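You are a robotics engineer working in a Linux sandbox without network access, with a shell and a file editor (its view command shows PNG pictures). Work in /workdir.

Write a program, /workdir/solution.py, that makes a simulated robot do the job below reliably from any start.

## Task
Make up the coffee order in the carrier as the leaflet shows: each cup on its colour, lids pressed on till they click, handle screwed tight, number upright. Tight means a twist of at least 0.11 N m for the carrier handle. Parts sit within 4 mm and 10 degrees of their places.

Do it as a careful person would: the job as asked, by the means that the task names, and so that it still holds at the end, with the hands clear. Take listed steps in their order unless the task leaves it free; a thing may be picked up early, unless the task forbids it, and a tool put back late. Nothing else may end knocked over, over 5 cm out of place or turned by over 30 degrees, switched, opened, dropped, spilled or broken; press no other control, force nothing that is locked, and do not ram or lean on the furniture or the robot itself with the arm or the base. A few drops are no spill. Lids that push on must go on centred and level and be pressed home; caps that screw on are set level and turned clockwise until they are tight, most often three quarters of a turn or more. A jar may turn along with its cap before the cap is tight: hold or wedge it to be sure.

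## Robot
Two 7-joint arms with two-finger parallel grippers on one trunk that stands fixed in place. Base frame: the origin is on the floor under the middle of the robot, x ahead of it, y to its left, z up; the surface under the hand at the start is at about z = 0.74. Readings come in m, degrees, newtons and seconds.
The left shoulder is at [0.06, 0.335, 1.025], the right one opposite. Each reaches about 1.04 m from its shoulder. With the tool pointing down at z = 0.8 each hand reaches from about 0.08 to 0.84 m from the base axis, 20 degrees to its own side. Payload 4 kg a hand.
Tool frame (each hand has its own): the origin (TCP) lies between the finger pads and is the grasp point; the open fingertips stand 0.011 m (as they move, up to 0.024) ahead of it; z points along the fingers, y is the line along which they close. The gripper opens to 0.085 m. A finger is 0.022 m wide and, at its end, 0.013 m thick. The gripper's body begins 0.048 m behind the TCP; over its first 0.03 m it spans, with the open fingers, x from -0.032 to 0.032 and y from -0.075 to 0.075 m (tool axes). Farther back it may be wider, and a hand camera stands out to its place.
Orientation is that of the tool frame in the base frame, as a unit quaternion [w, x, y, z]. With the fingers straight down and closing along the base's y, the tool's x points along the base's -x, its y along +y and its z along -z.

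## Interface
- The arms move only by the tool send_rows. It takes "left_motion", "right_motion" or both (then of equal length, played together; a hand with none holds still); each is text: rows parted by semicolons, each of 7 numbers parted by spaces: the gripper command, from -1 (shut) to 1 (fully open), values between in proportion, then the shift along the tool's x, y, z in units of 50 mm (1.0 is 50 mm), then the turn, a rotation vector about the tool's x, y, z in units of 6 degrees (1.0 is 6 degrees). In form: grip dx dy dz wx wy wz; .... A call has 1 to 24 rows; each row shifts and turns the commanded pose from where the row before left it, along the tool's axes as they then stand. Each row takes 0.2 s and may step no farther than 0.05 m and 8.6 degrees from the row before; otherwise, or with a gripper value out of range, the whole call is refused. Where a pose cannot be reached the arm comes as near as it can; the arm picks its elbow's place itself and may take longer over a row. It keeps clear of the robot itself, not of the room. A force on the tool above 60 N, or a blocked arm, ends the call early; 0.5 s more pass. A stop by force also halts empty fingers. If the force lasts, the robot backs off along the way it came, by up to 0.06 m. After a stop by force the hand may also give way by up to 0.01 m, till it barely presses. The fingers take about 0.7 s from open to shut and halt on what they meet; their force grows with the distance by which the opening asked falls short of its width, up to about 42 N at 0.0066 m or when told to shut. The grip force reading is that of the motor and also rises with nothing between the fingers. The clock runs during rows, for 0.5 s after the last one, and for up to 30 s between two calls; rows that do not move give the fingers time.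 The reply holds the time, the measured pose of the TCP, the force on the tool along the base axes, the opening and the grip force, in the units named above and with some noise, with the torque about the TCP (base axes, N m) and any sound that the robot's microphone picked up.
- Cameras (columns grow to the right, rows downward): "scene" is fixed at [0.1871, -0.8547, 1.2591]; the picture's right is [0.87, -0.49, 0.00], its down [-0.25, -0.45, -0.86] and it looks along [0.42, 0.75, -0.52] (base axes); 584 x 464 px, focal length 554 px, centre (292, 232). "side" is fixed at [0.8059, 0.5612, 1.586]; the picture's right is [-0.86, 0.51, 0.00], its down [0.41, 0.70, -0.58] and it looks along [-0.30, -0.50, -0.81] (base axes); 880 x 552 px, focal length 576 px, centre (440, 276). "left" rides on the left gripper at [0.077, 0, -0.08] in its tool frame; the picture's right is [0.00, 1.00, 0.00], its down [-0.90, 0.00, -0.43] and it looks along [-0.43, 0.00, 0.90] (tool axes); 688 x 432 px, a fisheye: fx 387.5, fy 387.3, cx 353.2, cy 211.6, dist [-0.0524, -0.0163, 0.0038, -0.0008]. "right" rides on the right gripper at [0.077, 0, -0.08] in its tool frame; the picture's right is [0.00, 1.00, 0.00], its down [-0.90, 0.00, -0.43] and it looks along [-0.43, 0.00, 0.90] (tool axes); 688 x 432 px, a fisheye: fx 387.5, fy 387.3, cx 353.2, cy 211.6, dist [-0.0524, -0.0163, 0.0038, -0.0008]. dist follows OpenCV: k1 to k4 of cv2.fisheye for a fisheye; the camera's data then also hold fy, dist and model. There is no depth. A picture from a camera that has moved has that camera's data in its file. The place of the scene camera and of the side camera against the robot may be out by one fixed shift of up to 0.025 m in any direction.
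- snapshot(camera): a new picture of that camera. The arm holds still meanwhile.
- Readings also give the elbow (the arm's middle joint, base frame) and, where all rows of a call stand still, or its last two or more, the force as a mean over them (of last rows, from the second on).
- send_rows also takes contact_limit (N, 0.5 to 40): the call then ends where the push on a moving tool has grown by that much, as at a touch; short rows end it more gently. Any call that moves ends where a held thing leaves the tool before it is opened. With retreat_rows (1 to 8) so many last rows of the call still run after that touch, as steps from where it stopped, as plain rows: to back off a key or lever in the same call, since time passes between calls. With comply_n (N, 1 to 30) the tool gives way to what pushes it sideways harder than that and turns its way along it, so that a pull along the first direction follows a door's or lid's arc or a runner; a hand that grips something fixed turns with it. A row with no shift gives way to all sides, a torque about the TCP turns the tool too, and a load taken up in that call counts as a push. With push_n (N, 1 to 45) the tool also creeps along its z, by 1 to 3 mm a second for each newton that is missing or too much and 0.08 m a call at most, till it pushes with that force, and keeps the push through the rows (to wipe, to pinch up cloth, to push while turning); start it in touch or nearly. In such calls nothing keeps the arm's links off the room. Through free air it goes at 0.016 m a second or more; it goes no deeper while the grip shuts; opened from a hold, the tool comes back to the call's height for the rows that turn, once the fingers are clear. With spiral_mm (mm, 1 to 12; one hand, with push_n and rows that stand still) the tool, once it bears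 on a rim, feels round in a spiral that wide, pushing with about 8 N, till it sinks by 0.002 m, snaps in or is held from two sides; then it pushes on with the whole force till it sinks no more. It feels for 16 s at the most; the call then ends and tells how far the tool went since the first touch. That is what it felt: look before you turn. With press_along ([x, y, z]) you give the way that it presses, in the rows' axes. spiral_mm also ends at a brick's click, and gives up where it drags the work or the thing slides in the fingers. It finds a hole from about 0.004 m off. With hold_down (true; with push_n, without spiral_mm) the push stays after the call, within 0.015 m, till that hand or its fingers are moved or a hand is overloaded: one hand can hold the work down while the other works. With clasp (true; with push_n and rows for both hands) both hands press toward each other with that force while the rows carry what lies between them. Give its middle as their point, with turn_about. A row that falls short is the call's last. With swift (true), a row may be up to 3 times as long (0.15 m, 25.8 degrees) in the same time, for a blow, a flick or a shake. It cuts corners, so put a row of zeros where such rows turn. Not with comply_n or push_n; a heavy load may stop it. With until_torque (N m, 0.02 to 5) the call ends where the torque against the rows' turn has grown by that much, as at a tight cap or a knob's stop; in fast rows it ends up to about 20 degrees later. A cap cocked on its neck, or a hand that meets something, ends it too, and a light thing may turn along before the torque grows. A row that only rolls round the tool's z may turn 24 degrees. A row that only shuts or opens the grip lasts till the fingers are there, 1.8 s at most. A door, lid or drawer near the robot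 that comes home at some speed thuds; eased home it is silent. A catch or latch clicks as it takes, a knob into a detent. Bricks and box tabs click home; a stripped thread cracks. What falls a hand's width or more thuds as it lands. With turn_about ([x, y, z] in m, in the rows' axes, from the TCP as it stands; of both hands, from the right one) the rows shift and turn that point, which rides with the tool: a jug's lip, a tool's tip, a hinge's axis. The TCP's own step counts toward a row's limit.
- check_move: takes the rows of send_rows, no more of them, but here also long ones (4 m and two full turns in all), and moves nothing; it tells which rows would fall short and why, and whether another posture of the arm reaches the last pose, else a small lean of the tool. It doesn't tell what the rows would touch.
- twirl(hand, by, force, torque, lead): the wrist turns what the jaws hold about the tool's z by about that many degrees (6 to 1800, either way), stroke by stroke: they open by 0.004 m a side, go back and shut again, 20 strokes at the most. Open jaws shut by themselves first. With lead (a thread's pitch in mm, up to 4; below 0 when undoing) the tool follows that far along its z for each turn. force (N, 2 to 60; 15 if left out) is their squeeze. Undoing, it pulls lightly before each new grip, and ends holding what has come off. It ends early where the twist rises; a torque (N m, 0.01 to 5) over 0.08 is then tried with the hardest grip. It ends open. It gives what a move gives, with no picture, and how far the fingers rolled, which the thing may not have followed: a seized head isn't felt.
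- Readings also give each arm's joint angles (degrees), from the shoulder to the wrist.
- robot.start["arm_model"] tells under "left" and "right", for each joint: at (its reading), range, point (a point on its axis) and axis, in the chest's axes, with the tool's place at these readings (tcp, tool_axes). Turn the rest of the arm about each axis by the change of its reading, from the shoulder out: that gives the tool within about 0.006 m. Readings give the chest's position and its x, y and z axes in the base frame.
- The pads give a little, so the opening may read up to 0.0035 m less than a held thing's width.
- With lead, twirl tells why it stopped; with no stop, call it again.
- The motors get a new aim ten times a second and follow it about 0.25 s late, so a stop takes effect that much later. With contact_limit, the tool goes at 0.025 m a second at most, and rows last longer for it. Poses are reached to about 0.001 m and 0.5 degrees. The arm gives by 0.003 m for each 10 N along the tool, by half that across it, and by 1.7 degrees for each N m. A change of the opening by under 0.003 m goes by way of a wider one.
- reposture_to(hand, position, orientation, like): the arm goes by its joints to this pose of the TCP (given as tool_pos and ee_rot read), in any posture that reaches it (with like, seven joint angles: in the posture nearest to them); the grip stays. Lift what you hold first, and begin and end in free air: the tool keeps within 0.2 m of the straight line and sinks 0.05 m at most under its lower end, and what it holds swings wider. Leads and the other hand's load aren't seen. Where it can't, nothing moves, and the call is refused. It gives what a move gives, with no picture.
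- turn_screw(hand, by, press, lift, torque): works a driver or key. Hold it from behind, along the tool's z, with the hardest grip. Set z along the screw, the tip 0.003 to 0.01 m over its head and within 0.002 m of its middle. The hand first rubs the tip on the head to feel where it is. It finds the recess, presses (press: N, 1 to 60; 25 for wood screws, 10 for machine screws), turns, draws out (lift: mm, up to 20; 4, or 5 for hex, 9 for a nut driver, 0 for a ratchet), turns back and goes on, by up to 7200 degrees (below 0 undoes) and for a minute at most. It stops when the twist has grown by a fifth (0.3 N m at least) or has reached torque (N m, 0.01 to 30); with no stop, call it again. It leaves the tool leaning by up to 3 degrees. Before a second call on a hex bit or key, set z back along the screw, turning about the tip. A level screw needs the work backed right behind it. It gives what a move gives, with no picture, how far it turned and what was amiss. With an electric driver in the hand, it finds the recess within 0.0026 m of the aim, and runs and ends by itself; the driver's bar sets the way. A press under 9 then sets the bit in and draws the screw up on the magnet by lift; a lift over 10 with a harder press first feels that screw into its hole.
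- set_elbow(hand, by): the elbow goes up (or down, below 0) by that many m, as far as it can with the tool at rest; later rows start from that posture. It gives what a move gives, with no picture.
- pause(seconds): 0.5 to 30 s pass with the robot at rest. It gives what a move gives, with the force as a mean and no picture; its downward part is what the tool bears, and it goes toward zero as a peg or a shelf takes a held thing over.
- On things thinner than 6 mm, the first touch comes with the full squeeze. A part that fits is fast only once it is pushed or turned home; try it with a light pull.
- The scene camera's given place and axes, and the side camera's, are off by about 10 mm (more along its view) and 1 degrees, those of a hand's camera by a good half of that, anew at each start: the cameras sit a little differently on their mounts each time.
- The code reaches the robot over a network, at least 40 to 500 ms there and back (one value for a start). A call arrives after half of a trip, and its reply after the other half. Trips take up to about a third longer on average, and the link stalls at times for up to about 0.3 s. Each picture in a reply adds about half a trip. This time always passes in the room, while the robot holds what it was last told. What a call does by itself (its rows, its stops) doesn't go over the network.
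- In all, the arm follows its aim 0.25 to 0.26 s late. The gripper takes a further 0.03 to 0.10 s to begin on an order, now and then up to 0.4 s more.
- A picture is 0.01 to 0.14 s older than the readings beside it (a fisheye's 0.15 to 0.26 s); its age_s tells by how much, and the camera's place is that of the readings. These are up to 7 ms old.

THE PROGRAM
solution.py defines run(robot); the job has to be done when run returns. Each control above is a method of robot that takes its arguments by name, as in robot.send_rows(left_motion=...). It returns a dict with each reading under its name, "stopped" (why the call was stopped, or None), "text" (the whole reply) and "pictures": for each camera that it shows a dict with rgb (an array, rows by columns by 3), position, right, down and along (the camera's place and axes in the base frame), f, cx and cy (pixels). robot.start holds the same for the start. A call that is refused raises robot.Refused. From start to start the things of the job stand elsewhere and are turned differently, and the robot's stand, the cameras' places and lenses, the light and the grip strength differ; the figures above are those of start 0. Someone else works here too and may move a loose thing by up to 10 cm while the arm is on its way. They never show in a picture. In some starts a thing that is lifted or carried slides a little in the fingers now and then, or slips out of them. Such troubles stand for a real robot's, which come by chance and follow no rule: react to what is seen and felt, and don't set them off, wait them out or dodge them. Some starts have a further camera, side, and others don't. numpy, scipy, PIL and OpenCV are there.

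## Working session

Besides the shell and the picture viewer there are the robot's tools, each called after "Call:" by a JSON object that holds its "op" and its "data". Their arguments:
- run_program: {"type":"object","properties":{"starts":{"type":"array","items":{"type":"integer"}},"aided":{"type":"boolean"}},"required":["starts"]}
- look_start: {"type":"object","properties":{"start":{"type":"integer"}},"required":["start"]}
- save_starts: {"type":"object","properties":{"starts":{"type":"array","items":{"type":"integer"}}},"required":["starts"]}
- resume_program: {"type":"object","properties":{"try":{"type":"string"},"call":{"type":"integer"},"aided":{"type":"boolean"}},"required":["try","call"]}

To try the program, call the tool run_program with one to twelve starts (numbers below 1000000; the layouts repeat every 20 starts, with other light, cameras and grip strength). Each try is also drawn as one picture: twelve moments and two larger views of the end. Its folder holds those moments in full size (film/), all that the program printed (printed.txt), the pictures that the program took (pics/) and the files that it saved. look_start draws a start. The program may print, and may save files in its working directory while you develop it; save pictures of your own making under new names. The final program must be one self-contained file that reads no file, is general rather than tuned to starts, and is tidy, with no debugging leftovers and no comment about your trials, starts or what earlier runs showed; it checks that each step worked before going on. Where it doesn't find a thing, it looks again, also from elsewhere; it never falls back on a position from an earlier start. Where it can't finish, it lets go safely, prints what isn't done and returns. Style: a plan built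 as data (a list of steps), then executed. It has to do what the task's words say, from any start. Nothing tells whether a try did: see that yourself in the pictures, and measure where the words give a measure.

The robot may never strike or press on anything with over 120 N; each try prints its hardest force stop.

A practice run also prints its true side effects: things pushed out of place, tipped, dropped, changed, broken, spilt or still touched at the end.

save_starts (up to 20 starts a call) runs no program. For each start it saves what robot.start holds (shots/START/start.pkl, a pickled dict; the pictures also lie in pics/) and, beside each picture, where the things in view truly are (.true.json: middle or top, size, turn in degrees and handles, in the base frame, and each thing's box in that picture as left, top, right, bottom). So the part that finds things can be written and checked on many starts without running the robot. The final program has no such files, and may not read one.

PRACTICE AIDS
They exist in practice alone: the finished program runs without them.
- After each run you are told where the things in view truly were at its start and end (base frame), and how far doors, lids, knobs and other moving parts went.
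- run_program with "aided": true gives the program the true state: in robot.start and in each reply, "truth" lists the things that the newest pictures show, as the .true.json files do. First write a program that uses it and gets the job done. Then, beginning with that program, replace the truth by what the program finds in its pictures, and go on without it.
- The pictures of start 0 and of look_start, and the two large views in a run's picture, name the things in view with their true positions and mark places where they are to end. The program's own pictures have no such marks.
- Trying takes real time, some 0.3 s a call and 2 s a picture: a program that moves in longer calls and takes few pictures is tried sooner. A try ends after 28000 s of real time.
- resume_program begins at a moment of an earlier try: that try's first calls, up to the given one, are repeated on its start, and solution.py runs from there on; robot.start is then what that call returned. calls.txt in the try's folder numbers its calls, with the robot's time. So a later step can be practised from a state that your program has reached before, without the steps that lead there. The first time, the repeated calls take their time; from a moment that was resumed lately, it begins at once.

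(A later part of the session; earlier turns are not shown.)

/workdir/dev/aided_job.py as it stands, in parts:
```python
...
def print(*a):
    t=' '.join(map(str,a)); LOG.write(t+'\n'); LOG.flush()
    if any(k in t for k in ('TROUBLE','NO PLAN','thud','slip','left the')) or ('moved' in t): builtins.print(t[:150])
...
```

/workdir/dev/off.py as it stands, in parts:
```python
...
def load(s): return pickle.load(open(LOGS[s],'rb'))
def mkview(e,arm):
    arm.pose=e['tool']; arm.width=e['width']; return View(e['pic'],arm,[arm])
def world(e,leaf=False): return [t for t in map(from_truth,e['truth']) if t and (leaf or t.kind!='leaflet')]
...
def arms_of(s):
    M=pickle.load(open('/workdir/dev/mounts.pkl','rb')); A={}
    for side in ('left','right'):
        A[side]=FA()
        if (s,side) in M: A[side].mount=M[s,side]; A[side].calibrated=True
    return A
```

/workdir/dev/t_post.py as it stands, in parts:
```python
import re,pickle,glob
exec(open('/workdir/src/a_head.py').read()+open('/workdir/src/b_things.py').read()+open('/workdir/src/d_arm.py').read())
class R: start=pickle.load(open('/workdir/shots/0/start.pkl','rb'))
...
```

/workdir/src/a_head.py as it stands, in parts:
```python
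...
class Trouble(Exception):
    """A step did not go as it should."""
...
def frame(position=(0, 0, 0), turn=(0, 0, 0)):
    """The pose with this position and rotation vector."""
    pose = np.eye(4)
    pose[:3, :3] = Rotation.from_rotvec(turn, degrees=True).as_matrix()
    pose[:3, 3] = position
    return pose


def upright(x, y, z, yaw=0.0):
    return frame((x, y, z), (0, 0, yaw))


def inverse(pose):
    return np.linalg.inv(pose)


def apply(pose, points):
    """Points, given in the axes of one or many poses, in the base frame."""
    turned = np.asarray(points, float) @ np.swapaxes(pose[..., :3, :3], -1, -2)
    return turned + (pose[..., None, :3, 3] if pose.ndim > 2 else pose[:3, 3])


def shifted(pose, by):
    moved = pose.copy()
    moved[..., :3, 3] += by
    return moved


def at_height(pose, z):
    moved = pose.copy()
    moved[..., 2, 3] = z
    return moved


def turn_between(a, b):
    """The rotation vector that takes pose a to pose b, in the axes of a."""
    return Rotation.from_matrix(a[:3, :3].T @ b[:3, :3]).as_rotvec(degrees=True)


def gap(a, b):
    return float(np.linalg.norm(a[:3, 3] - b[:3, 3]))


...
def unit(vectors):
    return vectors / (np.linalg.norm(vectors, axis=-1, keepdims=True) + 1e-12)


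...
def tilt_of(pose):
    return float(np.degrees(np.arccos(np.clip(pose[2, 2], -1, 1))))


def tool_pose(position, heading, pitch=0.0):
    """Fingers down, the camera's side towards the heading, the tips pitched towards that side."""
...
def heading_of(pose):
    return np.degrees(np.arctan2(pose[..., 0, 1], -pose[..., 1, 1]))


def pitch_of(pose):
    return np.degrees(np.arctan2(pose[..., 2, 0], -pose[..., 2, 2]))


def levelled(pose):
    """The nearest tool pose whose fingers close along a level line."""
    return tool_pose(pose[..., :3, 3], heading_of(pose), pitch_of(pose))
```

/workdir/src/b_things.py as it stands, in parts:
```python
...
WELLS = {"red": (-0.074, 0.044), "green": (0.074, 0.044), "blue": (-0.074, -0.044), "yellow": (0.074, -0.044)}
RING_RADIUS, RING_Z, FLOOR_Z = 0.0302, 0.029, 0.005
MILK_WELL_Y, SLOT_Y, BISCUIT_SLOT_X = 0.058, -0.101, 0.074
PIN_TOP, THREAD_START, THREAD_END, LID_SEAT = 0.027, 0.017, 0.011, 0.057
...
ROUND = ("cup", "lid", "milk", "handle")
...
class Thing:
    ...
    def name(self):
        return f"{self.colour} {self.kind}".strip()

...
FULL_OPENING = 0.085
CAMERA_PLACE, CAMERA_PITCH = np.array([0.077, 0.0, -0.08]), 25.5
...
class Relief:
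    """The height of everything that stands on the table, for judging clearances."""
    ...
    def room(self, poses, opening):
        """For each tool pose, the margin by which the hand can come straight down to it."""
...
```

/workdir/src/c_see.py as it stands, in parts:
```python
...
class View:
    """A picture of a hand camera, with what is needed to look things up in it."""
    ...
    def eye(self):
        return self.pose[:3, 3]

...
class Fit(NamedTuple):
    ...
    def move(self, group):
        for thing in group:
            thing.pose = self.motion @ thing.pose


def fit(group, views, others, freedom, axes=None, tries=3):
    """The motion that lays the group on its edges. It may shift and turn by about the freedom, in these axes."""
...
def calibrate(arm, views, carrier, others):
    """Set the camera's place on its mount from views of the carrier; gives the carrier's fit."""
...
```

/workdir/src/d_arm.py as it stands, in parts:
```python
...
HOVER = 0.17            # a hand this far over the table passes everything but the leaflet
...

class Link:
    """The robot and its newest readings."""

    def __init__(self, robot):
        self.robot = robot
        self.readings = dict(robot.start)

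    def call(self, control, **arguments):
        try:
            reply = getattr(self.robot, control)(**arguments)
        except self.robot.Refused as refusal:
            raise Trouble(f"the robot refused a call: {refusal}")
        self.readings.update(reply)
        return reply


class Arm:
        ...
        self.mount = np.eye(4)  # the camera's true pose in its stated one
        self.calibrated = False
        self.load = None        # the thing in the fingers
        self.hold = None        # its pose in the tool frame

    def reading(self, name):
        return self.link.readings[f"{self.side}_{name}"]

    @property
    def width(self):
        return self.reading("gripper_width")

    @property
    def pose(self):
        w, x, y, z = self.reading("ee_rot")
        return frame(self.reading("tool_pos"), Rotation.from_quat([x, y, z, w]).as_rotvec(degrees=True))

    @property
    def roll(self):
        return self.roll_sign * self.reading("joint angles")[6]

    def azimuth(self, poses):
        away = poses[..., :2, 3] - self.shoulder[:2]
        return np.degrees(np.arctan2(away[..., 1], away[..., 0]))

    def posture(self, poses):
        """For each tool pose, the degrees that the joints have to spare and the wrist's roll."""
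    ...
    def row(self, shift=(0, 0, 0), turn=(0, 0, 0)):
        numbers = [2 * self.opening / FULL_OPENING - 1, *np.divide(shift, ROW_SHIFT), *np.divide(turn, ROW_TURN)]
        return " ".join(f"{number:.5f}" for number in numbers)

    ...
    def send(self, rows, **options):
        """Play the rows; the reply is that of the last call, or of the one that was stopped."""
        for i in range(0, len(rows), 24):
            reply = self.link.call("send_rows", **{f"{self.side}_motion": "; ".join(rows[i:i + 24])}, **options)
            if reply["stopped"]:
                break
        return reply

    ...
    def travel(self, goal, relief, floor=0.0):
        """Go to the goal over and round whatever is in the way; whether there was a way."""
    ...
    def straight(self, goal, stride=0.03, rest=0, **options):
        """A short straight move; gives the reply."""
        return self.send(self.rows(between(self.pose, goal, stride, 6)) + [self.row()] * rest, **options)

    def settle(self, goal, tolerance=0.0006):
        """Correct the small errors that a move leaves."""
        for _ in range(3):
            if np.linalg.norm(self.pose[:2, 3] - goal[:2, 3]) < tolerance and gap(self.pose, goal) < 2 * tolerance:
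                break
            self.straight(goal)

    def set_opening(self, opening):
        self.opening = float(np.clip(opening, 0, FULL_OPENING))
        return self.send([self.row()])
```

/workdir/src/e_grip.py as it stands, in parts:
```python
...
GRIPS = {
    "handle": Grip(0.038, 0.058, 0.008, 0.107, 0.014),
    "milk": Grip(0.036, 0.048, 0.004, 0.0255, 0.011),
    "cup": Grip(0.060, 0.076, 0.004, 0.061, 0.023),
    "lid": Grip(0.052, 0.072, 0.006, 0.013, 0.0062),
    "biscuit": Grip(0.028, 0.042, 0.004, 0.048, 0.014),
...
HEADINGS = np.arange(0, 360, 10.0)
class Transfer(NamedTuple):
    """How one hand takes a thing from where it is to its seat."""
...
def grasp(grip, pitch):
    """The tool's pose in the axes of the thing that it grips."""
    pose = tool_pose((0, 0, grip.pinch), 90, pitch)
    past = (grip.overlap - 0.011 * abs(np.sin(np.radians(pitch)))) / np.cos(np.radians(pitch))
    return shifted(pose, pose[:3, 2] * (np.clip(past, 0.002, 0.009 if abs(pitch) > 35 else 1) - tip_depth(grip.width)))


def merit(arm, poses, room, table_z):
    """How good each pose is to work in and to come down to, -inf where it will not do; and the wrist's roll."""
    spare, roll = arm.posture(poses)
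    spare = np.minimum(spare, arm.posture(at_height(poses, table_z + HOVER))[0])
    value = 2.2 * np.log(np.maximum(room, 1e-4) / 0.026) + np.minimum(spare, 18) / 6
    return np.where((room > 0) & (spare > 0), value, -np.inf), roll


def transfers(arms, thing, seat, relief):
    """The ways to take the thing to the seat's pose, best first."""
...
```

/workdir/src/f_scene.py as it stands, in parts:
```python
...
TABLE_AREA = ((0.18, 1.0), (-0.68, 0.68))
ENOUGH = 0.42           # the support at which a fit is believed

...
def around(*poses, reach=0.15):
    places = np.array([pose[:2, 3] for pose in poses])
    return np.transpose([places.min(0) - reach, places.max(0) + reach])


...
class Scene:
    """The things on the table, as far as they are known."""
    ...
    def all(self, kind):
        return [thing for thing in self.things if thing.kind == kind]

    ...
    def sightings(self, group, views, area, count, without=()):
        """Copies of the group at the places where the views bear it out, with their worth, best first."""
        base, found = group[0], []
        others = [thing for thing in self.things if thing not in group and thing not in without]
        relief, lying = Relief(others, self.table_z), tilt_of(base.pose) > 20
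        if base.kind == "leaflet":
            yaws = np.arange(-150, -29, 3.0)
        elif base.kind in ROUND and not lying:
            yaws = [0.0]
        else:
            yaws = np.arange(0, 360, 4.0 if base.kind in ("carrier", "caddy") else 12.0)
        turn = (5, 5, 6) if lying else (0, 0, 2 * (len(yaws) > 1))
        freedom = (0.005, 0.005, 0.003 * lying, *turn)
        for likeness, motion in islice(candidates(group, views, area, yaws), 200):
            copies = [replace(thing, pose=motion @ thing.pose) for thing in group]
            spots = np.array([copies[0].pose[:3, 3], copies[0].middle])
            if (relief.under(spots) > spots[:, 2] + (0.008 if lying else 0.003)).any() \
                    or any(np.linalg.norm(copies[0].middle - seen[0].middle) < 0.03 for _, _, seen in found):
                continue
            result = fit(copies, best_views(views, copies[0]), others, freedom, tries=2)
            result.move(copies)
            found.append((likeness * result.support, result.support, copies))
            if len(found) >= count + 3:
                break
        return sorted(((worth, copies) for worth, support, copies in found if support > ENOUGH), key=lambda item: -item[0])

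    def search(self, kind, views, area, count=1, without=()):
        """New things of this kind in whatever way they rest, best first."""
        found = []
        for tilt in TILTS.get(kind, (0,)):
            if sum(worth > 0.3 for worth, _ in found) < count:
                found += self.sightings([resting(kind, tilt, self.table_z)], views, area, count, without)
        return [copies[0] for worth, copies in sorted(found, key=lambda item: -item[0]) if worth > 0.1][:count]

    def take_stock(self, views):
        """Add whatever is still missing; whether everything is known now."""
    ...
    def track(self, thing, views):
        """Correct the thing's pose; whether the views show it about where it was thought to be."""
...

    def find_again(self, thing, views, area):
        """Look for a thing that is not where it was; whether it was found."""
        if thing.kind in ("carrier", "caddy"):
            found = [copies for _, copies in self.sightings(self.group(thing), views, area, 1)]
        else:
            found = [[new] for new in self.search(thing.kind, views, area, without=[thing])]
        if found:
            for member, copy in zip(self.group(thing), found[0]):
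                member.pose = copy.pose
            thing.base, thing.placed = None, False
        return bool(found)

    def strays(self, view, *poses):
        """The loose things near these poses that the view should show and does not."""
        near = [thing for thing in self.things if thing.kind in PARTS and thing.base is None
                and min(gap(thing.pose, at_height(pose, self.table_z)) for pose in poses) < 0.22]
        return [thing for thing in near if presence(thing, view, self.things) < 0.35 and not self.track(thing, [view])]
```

```bash
cd /workdir; cat > src/g_job.py <<'EOF'
# ---------------------------------------------------------------- the job

ATTEMPTS = 8            # at each step of the plan
NEAR = 0.035            # the last look is taken from this far over a grip or a seat's rim
HIGH = 0.31             # a hand this far over the table passes the leaflet too
HOME = 0.0025           # a part whose foot is this near to its seat's height is in
PLAY = 0.004            # how far a part may sit off the middle of its seat
TIGHT = 0.16            # N m
THREAD_LEAD = 0.002
STROKE_ROLL = 135       # a stroke on the handle rolls the wrist from this angle to its opposite
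OVERVIEW = ((0.36, 0.13), (0.66, 0.13), (0.68, 0.42), (0.38, 0.42))     # looked at on each hand's own side
CALIBRATION = ((0.27, -125, 0), (0.26, -40, 25), (0.33, 45, 0), (0.27, 130, -15))    # distance, heading, pitch
NUDGES = np.array([(0, 0), (0, 0), (1, 0), (-1, 0), (0, 1), (0, -1), (2, 0), (-2, 0)]) * 0.0014


class Seat(NamedTuple):
    kind: str
    place: tuple        # of the part's foot, in the carrier's axes
    entry: float        # how far over that place the part first meets anything
    colour: str = ""    # of the cup


@dataclass
class Errand:
    """A part on its way to its seat."""
    thing: Thing
    seat: Seat
    transfer: Transfer
    origin: Thing = None    # the part as it stood when it was gripped


def up(pose, by):
    return shifted(pose, (0, 0, by))


def heard_click(reply):
    return any(sound in reply["text"] for sound in ("snap", "click"))


class Job:
    def __init__(self, robot):
        self.link = Link(robot)
        self.arms = [Arm(self.link, side) for side in ("left", "right")]
        self.scene = Scene()
        self.views = []         # the latest ones from high up
        self.filled = {}        # for each seat, the part in it
        self.errand = None
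        self.failures = []      # the errands that went wrong
        self.attempt = 0

    # ------------------------------------------------------------ moving and looking

    def go(self, arm, goal, floor=0.0):
        if not arm.travel(goal, self.scene.relief(arm.load), floor):
            raise Trouble(f"the {arm.side} hand has no clear way")

    def rise(self, arm):
        arm.straight(at_height(arm.pose, max(arm.pose[2, 3], self.scene.table_z + HOVER)), 0.04)

    def park(self, arm):
        goal = tool_pose((0.42, 0.5 * arm.outward, self.scene.table_z + HIGH + 0.01), 25 * arm.outward)
        if gap(arm.pose, goal) > 0.08:
            self.go(arm, goal, goal[2, 3])

    def make_way_for(self, arm):
        self.park(self.arms[arm is self.arms[0]])

    def look(self, arm):
        return View(self.link.call("snapshot", camera=arm.side)["pictures"][arm.side], arm, self.arms)

    def look_at(self, arm, target, distance, heading, pitch, height=HOVER):
        """A list with a view of the target from about the wished place; empty if the hand can't get there."""
        self.make_way_for(arm)
        relief, floor = self.scene.relief(), self.scene.table_z + height
        changes = np.stack(np.meshgrid((0, 0.04, 0.08, 0.14), np.arange(-60, 61, 15), np.arange(-30, 31, 10)), -1).reshape(-1, 3)
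        changes = changes[np.argsort(np.linalg.norm(changes / (0.04, 20, 10), axis=1))]
        poses = viewpoints(target, *(changes + (distance, heading, pitch)).T)
        poses = poses[(poses[:, 2, 3] >= floor) & (arm.posture(poses)[0] > 8)]
        for pose in poses[relief.room(up(poses, -0.03), arm.opening) >= Relief.MARGINS[-1]][:4]:
            if arm.travel(pose, relief, floor):
                return [self.look(arm)]
        return []

    def overview(self):
        """Views of the whole table; each further attempt takes them from other places."""
        turn = (0, 40, -40)[self.attempt % 3]
        distance, height = (0.36, HOVER) if self.attempt and self.scene.all("leaflet") else (0.42, HIGH)
        views = []
        for arm in self.arms:
            arm.opening = FULL_OPENING
            for x, y in OVERVIEW:
                views += self.look_at(arm, (x, y * arm.outward, self.scene.table_z), distance, turn * arm.outward, 25, height)
        if not views:
            raise Trouble("no hand can look over the table")
        return views

    # ------------------------------------------------------------ finding things

    def find_carrier(self):
        """Find the carrier and the leaflet behind it, and calibrate both hand cameras on the carrier."""
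        scene = self.scene = Scene()
        for arm in self.arms:
            arm.mount, arm.calibrated = np.eye(4), False
        self.views = self.overview()
        for kind in ("carrier", "leaflet"):
            scene.things += scene.search(kind, self.views, TABLE_AREA)
            if not scene.all(kind):
                raise Trouble(f"the {kind} is not to be seen")
        carrier, leaflet = scene.things
        heights = []
        for arm in self.arms[::-1]:
            views = [view for distance, turn, pitch in CALIBRATION for view in
                     self.look_at(arm, carrier.middle, distance, arm.azimuth(carrier.pose) + turn + 10 * self.attempt, pitch)]
            result = calibrate(arm, views, carrier, [leaflet]) if len(views) > 2 else Fit(0.0, np.eye(4))
            if result.support < 0.65:
                raise Trouble(f"the {arm.side} camera could not be calibrated")
            result.move([carrier])
            arm.calibrated = True
            heights.append(carrier.pose[2, 3])
            self.views += views
        scene.table_z = carrier.pose[2, 3] = float(np.mean(heights))
        scene.find_again(leaflet, self.views, around(leaflet.pose, reach=0.06))

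    def find_parts(self):
        if self.attempt:
            self.views = self.views[-8:] + self.overview()
        if not self.scene.take_stock(self.views):
            raise Trouble("not every part has been seen")
        self.views = []

    def locate(self, arm, thing, last, seat=None):
        """Find a thing: where it was, round there and the last pose, in its seat, or anywhere on the table."""
        scene, views = self.scene, []
        area = around(thing.pose, last)
        target = at_height(frame((*area.mean(1), 0)), scene.table_z)
        for turn in (0, 70, -70):
            views += self.look_at(arm, target[:3, 3], 0.27 + gap(thing.pose, last) / 2, arm.azimuth(target) + turn, 10)
            if views and (scene.track(thing, views) or scene.find_again(thing, views, area)):
                return
            if views and seat:
                elsewhere = thing.pose, thing.base
                thing.pose, thing.base = self.pose_in(seat), scene.carrier
                if scene.track(thing, views):
                    return
                thing.pose, thing.base = elsewhere
        if not scene.find_again(thing, self.overview(), TABLE_AREA):
            raise Trouble(f"the {thing.name} is not to be seen")

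    def check_on(self, thing, view):
        """Correct the thing's pose and notice what has been moved near it; whether the view bears the thing out."""
        scene = self.scene
        for stray in scene.strays(view, thing.pose):
            if stray is thing or scene.find_again(stray, [view], around(stray.pose)):
                raise Trouble(f"the {stray.name} has been moved")
        if thing.base:
            scene.track(thing.base, [view])
        return scene.track(thing, [view])

    # ------------------------------------------------------------ gripping and letting go

    def seize(self, arm, thing, grip, take):
        """Come down on the thing in two stages, looking before each, and close the fingers on it."""
        scene, reach = self.scene, inverse(thing.pose) @ take

        def aim():
            return at_height(levelled(thing.pose @ reach), take[2, 3])

        self.make_way_for(arm)
        arm.opening = grip.opening
        self.go(arm, at_height(take, scene.table_z + HOVER), scene.table_z + HOVER)
        self.check_on(thing, self.look(arm))
        arm.straight(up(aim(), NEAR), 0.04, rest=2)
        if not self.check_on(thing, self.look(arm)):
            raise Trouble(f"the {thing.name} is not under the hand")
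        if scene.relief(thing).room(up(aim(), 0.001)[None], grip.opening)[0] < 0:
            raise Trouble(f"there is no room for the fingers round the {thing.name}")
        arm.settle(up(aim(), NEAR), 0.0012)
        if arm.straight(aim(), 0.02, contact_limit=6)["stopped"]:
            raise Trouble(f"the fingers touched something beside the {thing.name}")
        arm.settle(aim(), 0.001)
        arm.set_opening(grip.width - grip.squeeze)
        if not arm.holding or abs(arm.width - grip.width) > 0.0035:
            raise Trouble(f"the fingers did not close on the {thing.name}")

    def release(self, arm, grip):
        arm.load = None
        arm.set_opening(grip.opening)
        arm.straight(up(arm.pose, NEAR), rest=2)

    def let_go(self):
        """End the errand with empty hands; a part that is still held is put back by touch."""
        arm, grip, origin = self.errand.transfer.arm, self.errand.transfer.grip, self.errand.origin
        if arm.load:
            if arm.holding:
                goal = levelled(origin.pose @ inverse(arm.hold))
                arm.travel(up(goal, 0.05), self.scene.relief(arm.load))
                arm.straight(at_height(arm.pose, goal[2, 3] - 0.006), 0.01, contact_limit=3)
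            arm.load.pose, arm.load.base = origin.pose, origin.base
        self.release(arm, grip)
        self.rise(arm)

    def recover(self):
        """After trouble with a part: let go, and see afresh where the carrier and the part are."""
        if self.errand:
            arm, thing = self.errand.transfer.arm, self.errand.thing
            last = arm.pose
            self.let_go()
            for base in {self.scene.carrier, thing.base} - {None}:
                self.locate(arm, base, base.pose)
            if not thing.placed:
                self.locate(arm, thing, last, self.errand.seat)
            self.failures.append(self.errand)
            self.errand = None

    # ------------------------------------------------------------ bringing parts to their seats

    def cup_under(self, seat):
        return [cup for cup in self.scene.all("cup") if seat.kind == "lid" and cup.colour == seat.colour]

    def pose_in(self, seat):
        pose = self.scene.carrier.pose @ upright(*seat.place)
        for cup in self.cup_under(seat):
            pose[:2, 3] = cup.pose[:2, 3]
        return pose

    def choose(self, seats):
        """The easiest errand of the best pairing of loose parts with these seats."""
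        def worth(errand):
            if errand is None:
                return -100.0
            return errand.transfer.score - 2 * sum(
                failed.thing is errand.thing and np.linalg.norm(turn_between(failed.transfer.take, errand.transfer.take)) < 5
                for failed in self.failures)

        parts, best = [thing for thing in self.scene.all(seats[0].kind) if not thing.placed], {}
        for thing in parts:
            relief = self.scene.relief(thing)
            for seat in seats:
                ways = transfers(self.arms, thing, self.pose_in(seat), relief) if thing.colour in ("", seat.colour) else []
                best[thing, seat] = max((Errand(thing, seat, way) for way in ways), key=worth, default=None)
        pairings = ([best[pair] for pair in zip(parts, order)] for order in permutations(seats))
        errand = max(max(pairings, key=lambda errands: sum(map(worth, errands))), key=worth)
        if errand is None:
            raise Trouble(f"no hand can bring a {seats[0].kind} to its place")
        return errand

    def regard_load(self, arm, grip):
        """See how the part lies in the fingers, in case it has slid; gives the view."""
        if not arm.holding:
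            raise Trouble(f"the {arm.load.name} has slipped out")
        view = self.look(arm)
        arm.load.pose = arm.pose @ arm.hold
        self.scene.track_held(arm.load, view, arm.pose, grip)
        arm.hold = inverse(arm.pose) @ arm.load.pose
        return view

    def press_home(self, arm):
        """Press a lid ever harder until it clicks; whether it did."""
        for force in (10, 20):
            clicked = heard_click(arm.send([arm.row()] * 6, push_n=force))
            if clicked:
                break
        arm.straight(up(arm.pose, 0.0003 * max(arm.reading("contact_force")[2], 0)))
        return clicked

    def lower(self, errand):
        """Carry the part over its seat and lower it by touch, trying again beside a rim that it meets."""
        thing, seat, (_, arm, grip, _, spin) = errand.thing, errand.seat, errand.transfer

        def aim():
            return levelled(self.pose_in(seat) @ spin @ inverse(arm.hold))

        def shortfall():
            return (arm.pose @ arm.hold)[2, 3] - self.pose_in(seat)[2, 3]

        self.go(arm, up(aim(), seat.entry + NEAR), arm.pose[2, 3] + (NEAR if errand.origin.base else 0.015))
        for nudge in NUDGES:
            view = self.regard_load(arm, grip)
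            for support in [self.scene.carrier] + self.cup_under(seat):
                if not self.scene.track(support, [view]):
                    raise Trouble(f"the {support.name} is not under the hand")
            goal = shifted(aim(), tool_pose((0, 0, 0), heading_of(arm.pose))[:3, :2] @ nudge)
            reply = arm.straight(up(goal, seat.entry + 0.002), 0.01, contact_limit=3)
            if not reply["stopped"]:
                arm.settle(up(goal, seat.entry + 0.002))
                reply = arm.straight(up(goal, -0.012), 0.01 if seat.kind == "lid" else 0.004, contact_limit=3)
            if reply["stopped"] and arm.holding:
                if seat.kind == "lid" and (heard_click(reply) or shortfall() < HOME + 0.001 and self.press_home(arm)):
                    return
                if seat.kind == "lid" or shortfall() > HOME:
                    self.regard_load(arm, grip)
                if shortfall() < (HOME / 2 if seat.kind == "lid" else HOME):
                    return
            arm.straight(up(goal, seat.entry + NEAR), rest=2)
        raise Trouble(f"the {thing.name} does not go into its place")

    def fill(self, *seats):
        """Bring a part to each of the seats."""
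        while empty := [seat for seat in seats if seat not in self.filled]:
            errand = self.errand = self.choose(empty)
            thing, seat, (_, arm, grip, take, spin) = errand.thing, errand.seat, errand.transfer
            self.seize(arm, thing, grip, take)
            errand.origin, thing.base = replace(thing), None
            arm.load, arm.hold = thing, pinched(inverse(arm.pose) @ thing.pose, grip)
            self.lower(errand)
            thing.pose, thing.base = self.pose_in(seat) @ spin, self.scene.carrier
            thing.pose[:2, 3] = (arm.pose @ arm.hold)[:2, 3]
            self.release(arm, grip)
            if not self.sits_in(thing, seat, [self.look(arm)]):
                raise Trouble(f"the {thing.name} did not stay in its place")
            self.rise(arm)
            self.filled[seat], thing.placed, self.errand = thing, True, None

    def sits_in(self, thing, seat, views):
        self.scene.track(self.scene.carrier, views)
        return self.scene.track(thing, views) and tilt_of(thing.pose) < 8 \
            and np.linalg.norm((thing.pose - self.pose_in(seat))[:2, 3]) < PLAY

    # ------------------------------------------------------------ the handle

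    def twist(self, arm):
        """The torque against clockwise turning, as a mean of several readings."""
        readings = [arm.reading("moment")[2]]
        while len(readings) < 4 and np.mean(readings) > 0.04:
            self.link.call("pause", seconds=0.5)
            readings.append(arm.reading("moment")[2])
        return float(np.mean(readings))

    def stroke(self, arm, handle):
        """Turn the gripped handle while pressing it down, which holds the carrier still; whether it is tight."""
        twist, lowest = 0.0, self.scene.carrier.pose[2, 3] + THREAD_END
        for _ in range(20):
            left, before = int((arm.roll + STROKE_ROLL) / 5), arm.roll
            if twist > TIGHT or left < 1:
                break
            rows = [arm.row(turn=(0, 0, 2.5))] if twist > 0.06 else [arm.row(turn=(0, 0, 5))] * min(left, 24)
            arm.send(rows, push_n=8, until_torque=0.08)
            handle.pose[2, 3] = max(lowest, handle.pose[2, 3] - THREAD_LEAD * (before - arm.roll) / 360)
            twist = self.twist(arm)
        return twist > TIGHT

    def screw(self, seat):
        """Screw the handle down, stroke by stroke, until the twist shows it tight."""
        scene, handle, grip = self.scene, self.filled[seat], GRIPS["handle"]
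        for _ in range(7):
            transfer = winding_grip(self.arms, handle, scene.relief(handle), STROKE_ROLL)
            self.errand = Errand(handle, seat, transfer)
            self.seize(transfer.arm, handle, grip, transfer.take)
            tight = self.stroke(transfer.arm, handle)
            self.release(transfer.arm, grip)
            view = self.look(transfer.arm)
            self.rise(transfer.arm)
            self.errand = None
            if tight:
                scene.track(scene.carrier, [view])
                fit([handle], [view], scene.things, (0.002, 0.002, 0.003, 0, 0, 0)).move([handle])
                if handle.pose[2, 3] - scene.carrier.pose[2, 3] > (THREAD_START + THREAD_END) / 2:
                    raise Trouble("the handle binds before it is down")
                return
        raise Trouble("the handle does not get tight")

    # ------------------------------------------------------------ the end

    def inspect(self):
        """Look at the finished order from three sides."""
        carrier = self.scene.carrier
        arm = self.arms[int(carrier.pose[1, 3] < 0)]
        arm.opening = FULL_OPENING
        views = [view for turn in (-110, 0, 110) for view in
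                 self.look_at(arm, carrier.middle, 0.3, arm.azimuth(carrier.pose) + turn + 25 * self.attempt, 10, HOVER + 0.02)]
        amiss = [thing.name for seat, thing in self.filled.items()
                 if seat.kind in COVERED and not (views and self.sits_in(thing, seat, views))]
        if amiss:
            raise Trouble(f"not seen in place: {', '.join(amiss)}")

    def carry_out(self, step):
        """Do a step of the plan, recovering from trouble; whether it got done."""
        for self.attempt in range(step.attempts):
            try:
                self.recover()
                step.action(self, *step.seats)
                return True
            except Trouble as trouble:
                print(f"{step.title}: {trouble}")
        return False

    def withdraw(self):
        """Leave both hands empty and well clear."""
        try:
            if self.errand:
                self.let_go()
            for arm in self.arms:
                self.park(arm)
        except Trouble as trouble:
            print(f"withdraw: {trouble}")


class Step(NamedTuple):
    title: str
    action: object
    seats: list = ()
    attempts: int = ATTEMPTS


HANDLE_SEAT = Seat("handle", (0, 0, THREAD_START), 0.013)
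COVERED = ("handle", "lid", "biscuit", "tag")

PLAN = [
    Step("find the carrier", Job.find_carrier, attempts=4),
    Step("find the parts", Job.find_parts, attempts=4),
    Step("set the handle on its thread", Job.fill, [HANDLE_SEAT]),
    Step("screw the handle tight", Job.screw, [HANDLE_SEAT], attempts=3),
    Step("put in the milk portions", Job.fill, [Seat("milk", (0, side * MILK_WELL_Y, FLOOR_Z), 0.014) for side in (1, -1)]),
    Step("put each cup on its colour", Job.fill,
         [Seat("cup", (*well, FLOOR_Z), 0.026, colour) for colour, well in WELLS.items()]),
    Step("press the lids on", Job.fill,
         [Seat("lid", (*well, FLOOR_Z + LID_SEAT), 0.008, colour) for colour, well in WELLS.items()]),
    Step("put in the biscuits", Job.fill,
         [Seat("biscuit", (side * BISCUIT_SLOT_X, SLOT_Y, FLOOR_Z), 0.025) for side in (1, -1)]),
    Step("put in the number tag", Job.fill, [Seat("tag", (0, SLOT_Y, FLOOR_Z), 0.023)]),
    Step("check the finished order", Job.inspect, attempts=2),
]


def run(robot):
    job, remaining = Job(robot), list(PLAN)
    while remaining and job.carry_out(remaining[0]):
        remaining.pop(0)
    job.withdraw()
    print(f"Not done: {'; '.join(step.title for step in remaining)}." if remaining else "The order is made up.")
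EOF
python - <<'EOF'
import re
p='/workdir/src/e_grip.py'; s=open(p).read()
s=s.rstrip('\n')+'''


def winding_grip(arms, handle, relief, roll):
    """The upright grip on the handle's knob from which a wrist, rolled this far, turns it best."""
    grip, found = GRIPS["handle"], []
    takes = handle.pose @ np.array([upright(0, 0, 0, yaw) for yaw in HEADINGS]) @ grasp(grip, 0)
    for arm in arms:
        merits, rolls = merit(arm, takes, relief.room(takes, grip.opening), relief.table_z)
        score = merits - np.abs(rolls - roll) / 10 - 2 * gap(arm.pose, handle.pose)
        found.append(Transfer(float(score.max()), arm, grip, takes[score.argmax()], np.eye(4)))
    best = max(found, key=lambda transfer: transfer.score)
    if not np.isfinite(best.score):
        raise Trouble("no hand can grip the handle from above")
    return best


def pinched(hold, grip):
    """A thing's pose in the tool frame once the closing fingers have centred and squared it."""
    axis = unit(hold[:3, 2] * (1, 0, 1))
    squared = frame(turn=np.degrees(np.cross(hold[:3, 2], axis))) @ hold
    squared[:3, 3] = apply(hold, (0, 0, grip.pinch)) * (1, 0, 1) - grip.pinch * axis
    return squared


'''
open(p,'w').write(s)

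p='/workdir/src/d_arm.py'; s=open(p).read()
s=s.replace('''    @property
    def pose(self):
        w, x''','''    @property
    def holding(self):
        return self.width > self.opening + 0.0015

    @property
    def pose(self):
        w, x''')
s=s.replace('''class Link:''','''def viewpoints(target, distances, headings, pitches):
    """Tool poses whose camera looks straight at the target from these distances."""
    poses, angle = tool_pose((0, 0, 0), headings, pitches), np.radians(CAMERA_PITCH)
    sights = CAMERA_PLACE + distances[:, None] * (-np.sin(angle), 0, np.cos(angle))
    return shifted(poses, target - (poses[:, :3, :3] @ sights[..., None])[..., 0])


class Link:''')
open(p,'w').write(s)

p='/workdir/src/f_scene.py'; s=open(p).read()
s=s.replace('''        return sorted(((worth, copies) for worth, support, copies in found if support > ENOUGH), key=lambda item: -item[0])''',
'''        enough = ENOUGH if all(view.arm.calibrated for view in views) else ENOUGH / 2
        return sorted(((worth, copies) for worth, support, copies in found if support > enough), key=lambda item: -item[0])''')
s=s.replace('''    def find_again(''','''    def track_held(self, thing, view, tool, grip):
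        """Correct the pose of a thing that is held upright and may have slid down or swung between the pads."""
        across, axis = tool[:3, 1], thing.pose[:3, 2]
        axes = frame(apply(thing.pose, (0, 0, grip.pinch)))
        axes[:3, :3] = np.transpose([unit(np.cross(across, axis)), unit(np.cross(axis, np.cross(across, axis))), axis])
        others, found = [other for other in self.things if other is not thing], []
        for slide in SLIDES:
            slid = replace(thing, pose=shifted(thing.pose, -slide * axis))
            freedom = (0.0012, 0.0004, 0.0015 if slide else 0.0005, 0, 2.5 if slide else 1.5, thing.kind not in ROUND)
            result = fit([slid], [view], others, freedom, axes, tries=2)
            found.append((result.support - (0.05 if slide else 0), result.motion @ slid.pose))
        support, pose = max(found, key=lambda item: item[0])
        if support > ENOUGH:
            thing.pose = pose

    def find_again(''')
s=s.replace('''ENOUGH = 0.42 ''','''SLIDES = (0, 0.003, 0.007, 0.012, 0.017)    # how far a thing may have slid in the fingers
ENOUGH = 0.42 ''')
open(p,'w').write(s)
EOF
cat > dev/t_held.py <<'EOF'
import off
from off import *
f0=off.fit
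def spy(group,*a,**k):
    r=f0(group,*a,**k); sup.append(round(r.support,2)); return r
off.fit=spy
rng=np.random.default_rng(1)
for s in map(int,sys.argv[1:]):
    L=load(s); A=arms_of(s)
    for e in L:
        if e['tag']!='carry': continue
        V=mkview(e,A[e['side']]); W=world(e); name,_=e['thing']
        true=min([t for t in W if t.name==name],key=lambda t:gap(t.pose,e['tool']))
        held=e['tool']@e['hold']; true.pose=held.copy() if gap(held,true.pose)<0.0025 else shifted(held,(true.pose-held)[:3,3]); T=true.pose.copy()
        S=Scene(); S.things=W; out=[]
        for slide in (0,0.0035,0.011):
            if slide>0.005 and true.kind in('lid','milk'): continue
            sup=[]; true.pose=shifted(T,e['tool'][:3,0]*rng.normal()*0.0007+(0,0,slide)); t0=time.time()
            S.track_held(true,V,e['tool'],GRIPS[true.kind])
            lev=tool_pose((0,0,0),heading_of(e['tool']))[:3,:3]
            out.append(f"{np.round(lev.T@(true.pose-T)[:3,3]*1000,1)} t{tilt_of(true.pose):.1f} s{max(sup):.2f}/{int(np.argmax(sup))}")
        print(s,name.ljust(10),f"p{pitch_of(e['tool']):.0f}".ljust(4),' | '.join(out),f'{time.time()-t0:.1f}s')
EOF
python dev/t_held.py 110 112
```

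```text
110 handle     p-0  [ 2.1 -0.4 -0.1] t1.0 s0.81/0 | [ 2.1 -0.4 -0.2] t1.0 s0.81/1 | [ 2.2 -0.4 -0.4] t1.0 s0.81/2 1.1s
110 milk       p-14 [ 0.5  0.5 -0.2] t0.5 s0.90/0 | [ 0.8  0.6 -0.4] t0.6 s0.90/1 1.4s
110 milk       p14  [-0.1  0.1 -0.1] t0.3 s0.89/0 | [-0.1  0.1 -0.2] t0.4 s0.88/1 1.2s
110 red cup    p0   [-0.4 -0.  -0.1] t0.2 s0.79/0 | [-0.3 -0.1 -0.5] t0.2 s0.79/1 | [-0.4 -0.  -0.1] t0.2 s0.79/3 1.1s
110 green cup  p14  [ 1.3 -0.5 -0.3] t0.7 s0.76/0 | [ 1.1 -0.6  1.2] t0.8 s0.74/2 | [ 1.3 -0.5 -0.3] t0.7 s0.75/3 1.2s
110 blue cup   p0   [ 1.1 -0.6 -0. ] t0.6 s0.82/0 | [ 1.2 -0.6 -0.2] t0.6 s0.83/1 | [ 1.1 -0.6  0.1] t0.7 s0.81/3 1.2s
110 yellow cup p-0  [0.8 0.3 0.1] t0.2 s0.75/1 | [0.3 0.4 1.8] t0.3 s0.75/2 | [0.4 0.4 1.5] t0.3 s0.77/3 1.1s
110 lid        p1   [-0.3 -0.7  0.2] t0.6 s0.80/1 | [-0.3 -0.7  0.3] t0.5 s0.80/1 1.0s
110 lid        p0   [-1.4  0.2  0.1] t0.2 s0.80/0 | [-1.4  0.2  0.2] t0.4 s0.80/1 0.9s
110 lid        p0   [-1.9  0.4  0.2] t0.4 s0.72/0 | [-2.1  0.4  0.5] t0.6 s0.70/1 1.0s
110 lid        p-8  [0.5 1.1 0.2] t1.0 s0.57/0 | [0.7 1.3 0.2] t0.8 s0.63/1 0.9s
110 biscuit    p0   [-2.6 -0.8  1.5] t1.1 s0.84/1 | [-2.6 -0.8  1.4] t1.1 s0.83/2 | [-2.2 -0.7  0.5] t1.6 s0.77/3 0.7s
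110 biscuit    p0   [-2.5  0.3 -0.2] t1.8 s0.81/1 | [-3.3  0.3  1.4] t0.8 s0.85/2 | [-3.   0.3  0.6] t1.3 s0.83/3 0.6s
110 tag        p-0  [-1.3 -1.1 -0.2] t1.1 s0.82/1 | [-1.8 -1.   0.7] t0.6 s0.80/1 | [-1.4 -1.2  0. ] t0.9 s0.84/3 1.0s
112 handle     p0   [1.1 1.7 0.1] t0.7 s0.76/0 | [1.  1.7 0.3] t0.7 s0.76/1 | [ 1.3  1.7 -0.3] t0.6 s0.76/2 1.1s
112 milk       p-14 [-0.6 -1.4 -0.3] t0.4 s0.86/0 | [-0.4 -1.4 -0.5] t0.4 s0.88/1 1.1s
112 milk       p-14 [-0.2  0.2 -0.4] t0.3 s0.87/0 | [ 0.2  0.2 -0.6] t0.2 s0.89/1 1.1s
112 red cup    p0   [0.5 0.4 0. ] t0.2 s0.76/1 | [ 0.5  0.4 -0.1] t0.1 s0.77/1 | [0.5 0.4 0.1] t0.2 s0.75/2 0.9s
112 green cup  p-0  [-0.2  0.1 -0. ] t0.3 s0.78/0 | [-0.2  0.1 -0. ] t0.3 s0.78/1 | [-0.2  0.1  0. ] t0.3 s0.78/3 1.0s
112 blue cup   p-8  [1.7 0.2 0.3] t0.2 s0.77/2 | [1.2 0.3 1.9] t0.7 s0.79/3 | [1.2 0.3 1.8] t0.7 s0.77/4 1.2s
112 yellow cup p0   [1.2 0.6 0.1] t0.3 s0.73/1 | [1.1 0.6 0.3] t0.4 s0.74/1 | [1.1 0.6 0.4] t0.4 s0.75/3 1.1s
112 lid        p0   [0.6 0.3 0.3] t0.1 s0.80/0 | [0.4 0.3 0.5] t0.6 s0.83/1 0.8s
112 lid        p-0  [ 1.5 -1.   0.2] t0.5 s0.74/0 | [ 1.3 -1.   0.3] t0.4 s0.75/1 0.8s
112 lid        p0   [ 0.6 -0.8  0.3] t0.6 s0.82/1 | [ 0.5 -0.9  0.5] t0.3 s0.82/1 0.7s
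112 lid        p-8  [0.3 0.5 0.3] t0.1 s0.82/0 | [0.  0.5 0.6] t0.3 s0.83/1 0.8s
112 biscuit    p0   [-0.5 -0.3  0.2] t1.4 s0.83/0 | [-0.5 -0.3  0. ] t1.6 s0.82/1 | [-0.2 -0.3 -0.6] t1.9 s0.84/2 0.7s
112 biscuit    p-0  [ 0.  -0.1  0.1] t1.7 s0.83/0 | [ 0.  -0.1  0. ] t1.9 s0.84/1 | [ 0.2 -0.1 -0.2] t1.8 s0.81/2 0.6s
112 tag        p0   [ 0.5 -0.6  0. ] t0.7 s0.79/0 | [ 0.6 -0.6 -0.2] t0.8 s0.79/1 | [ 0.7 -0.6 -0.5] t0.9 s0.80/2 0.9s
```

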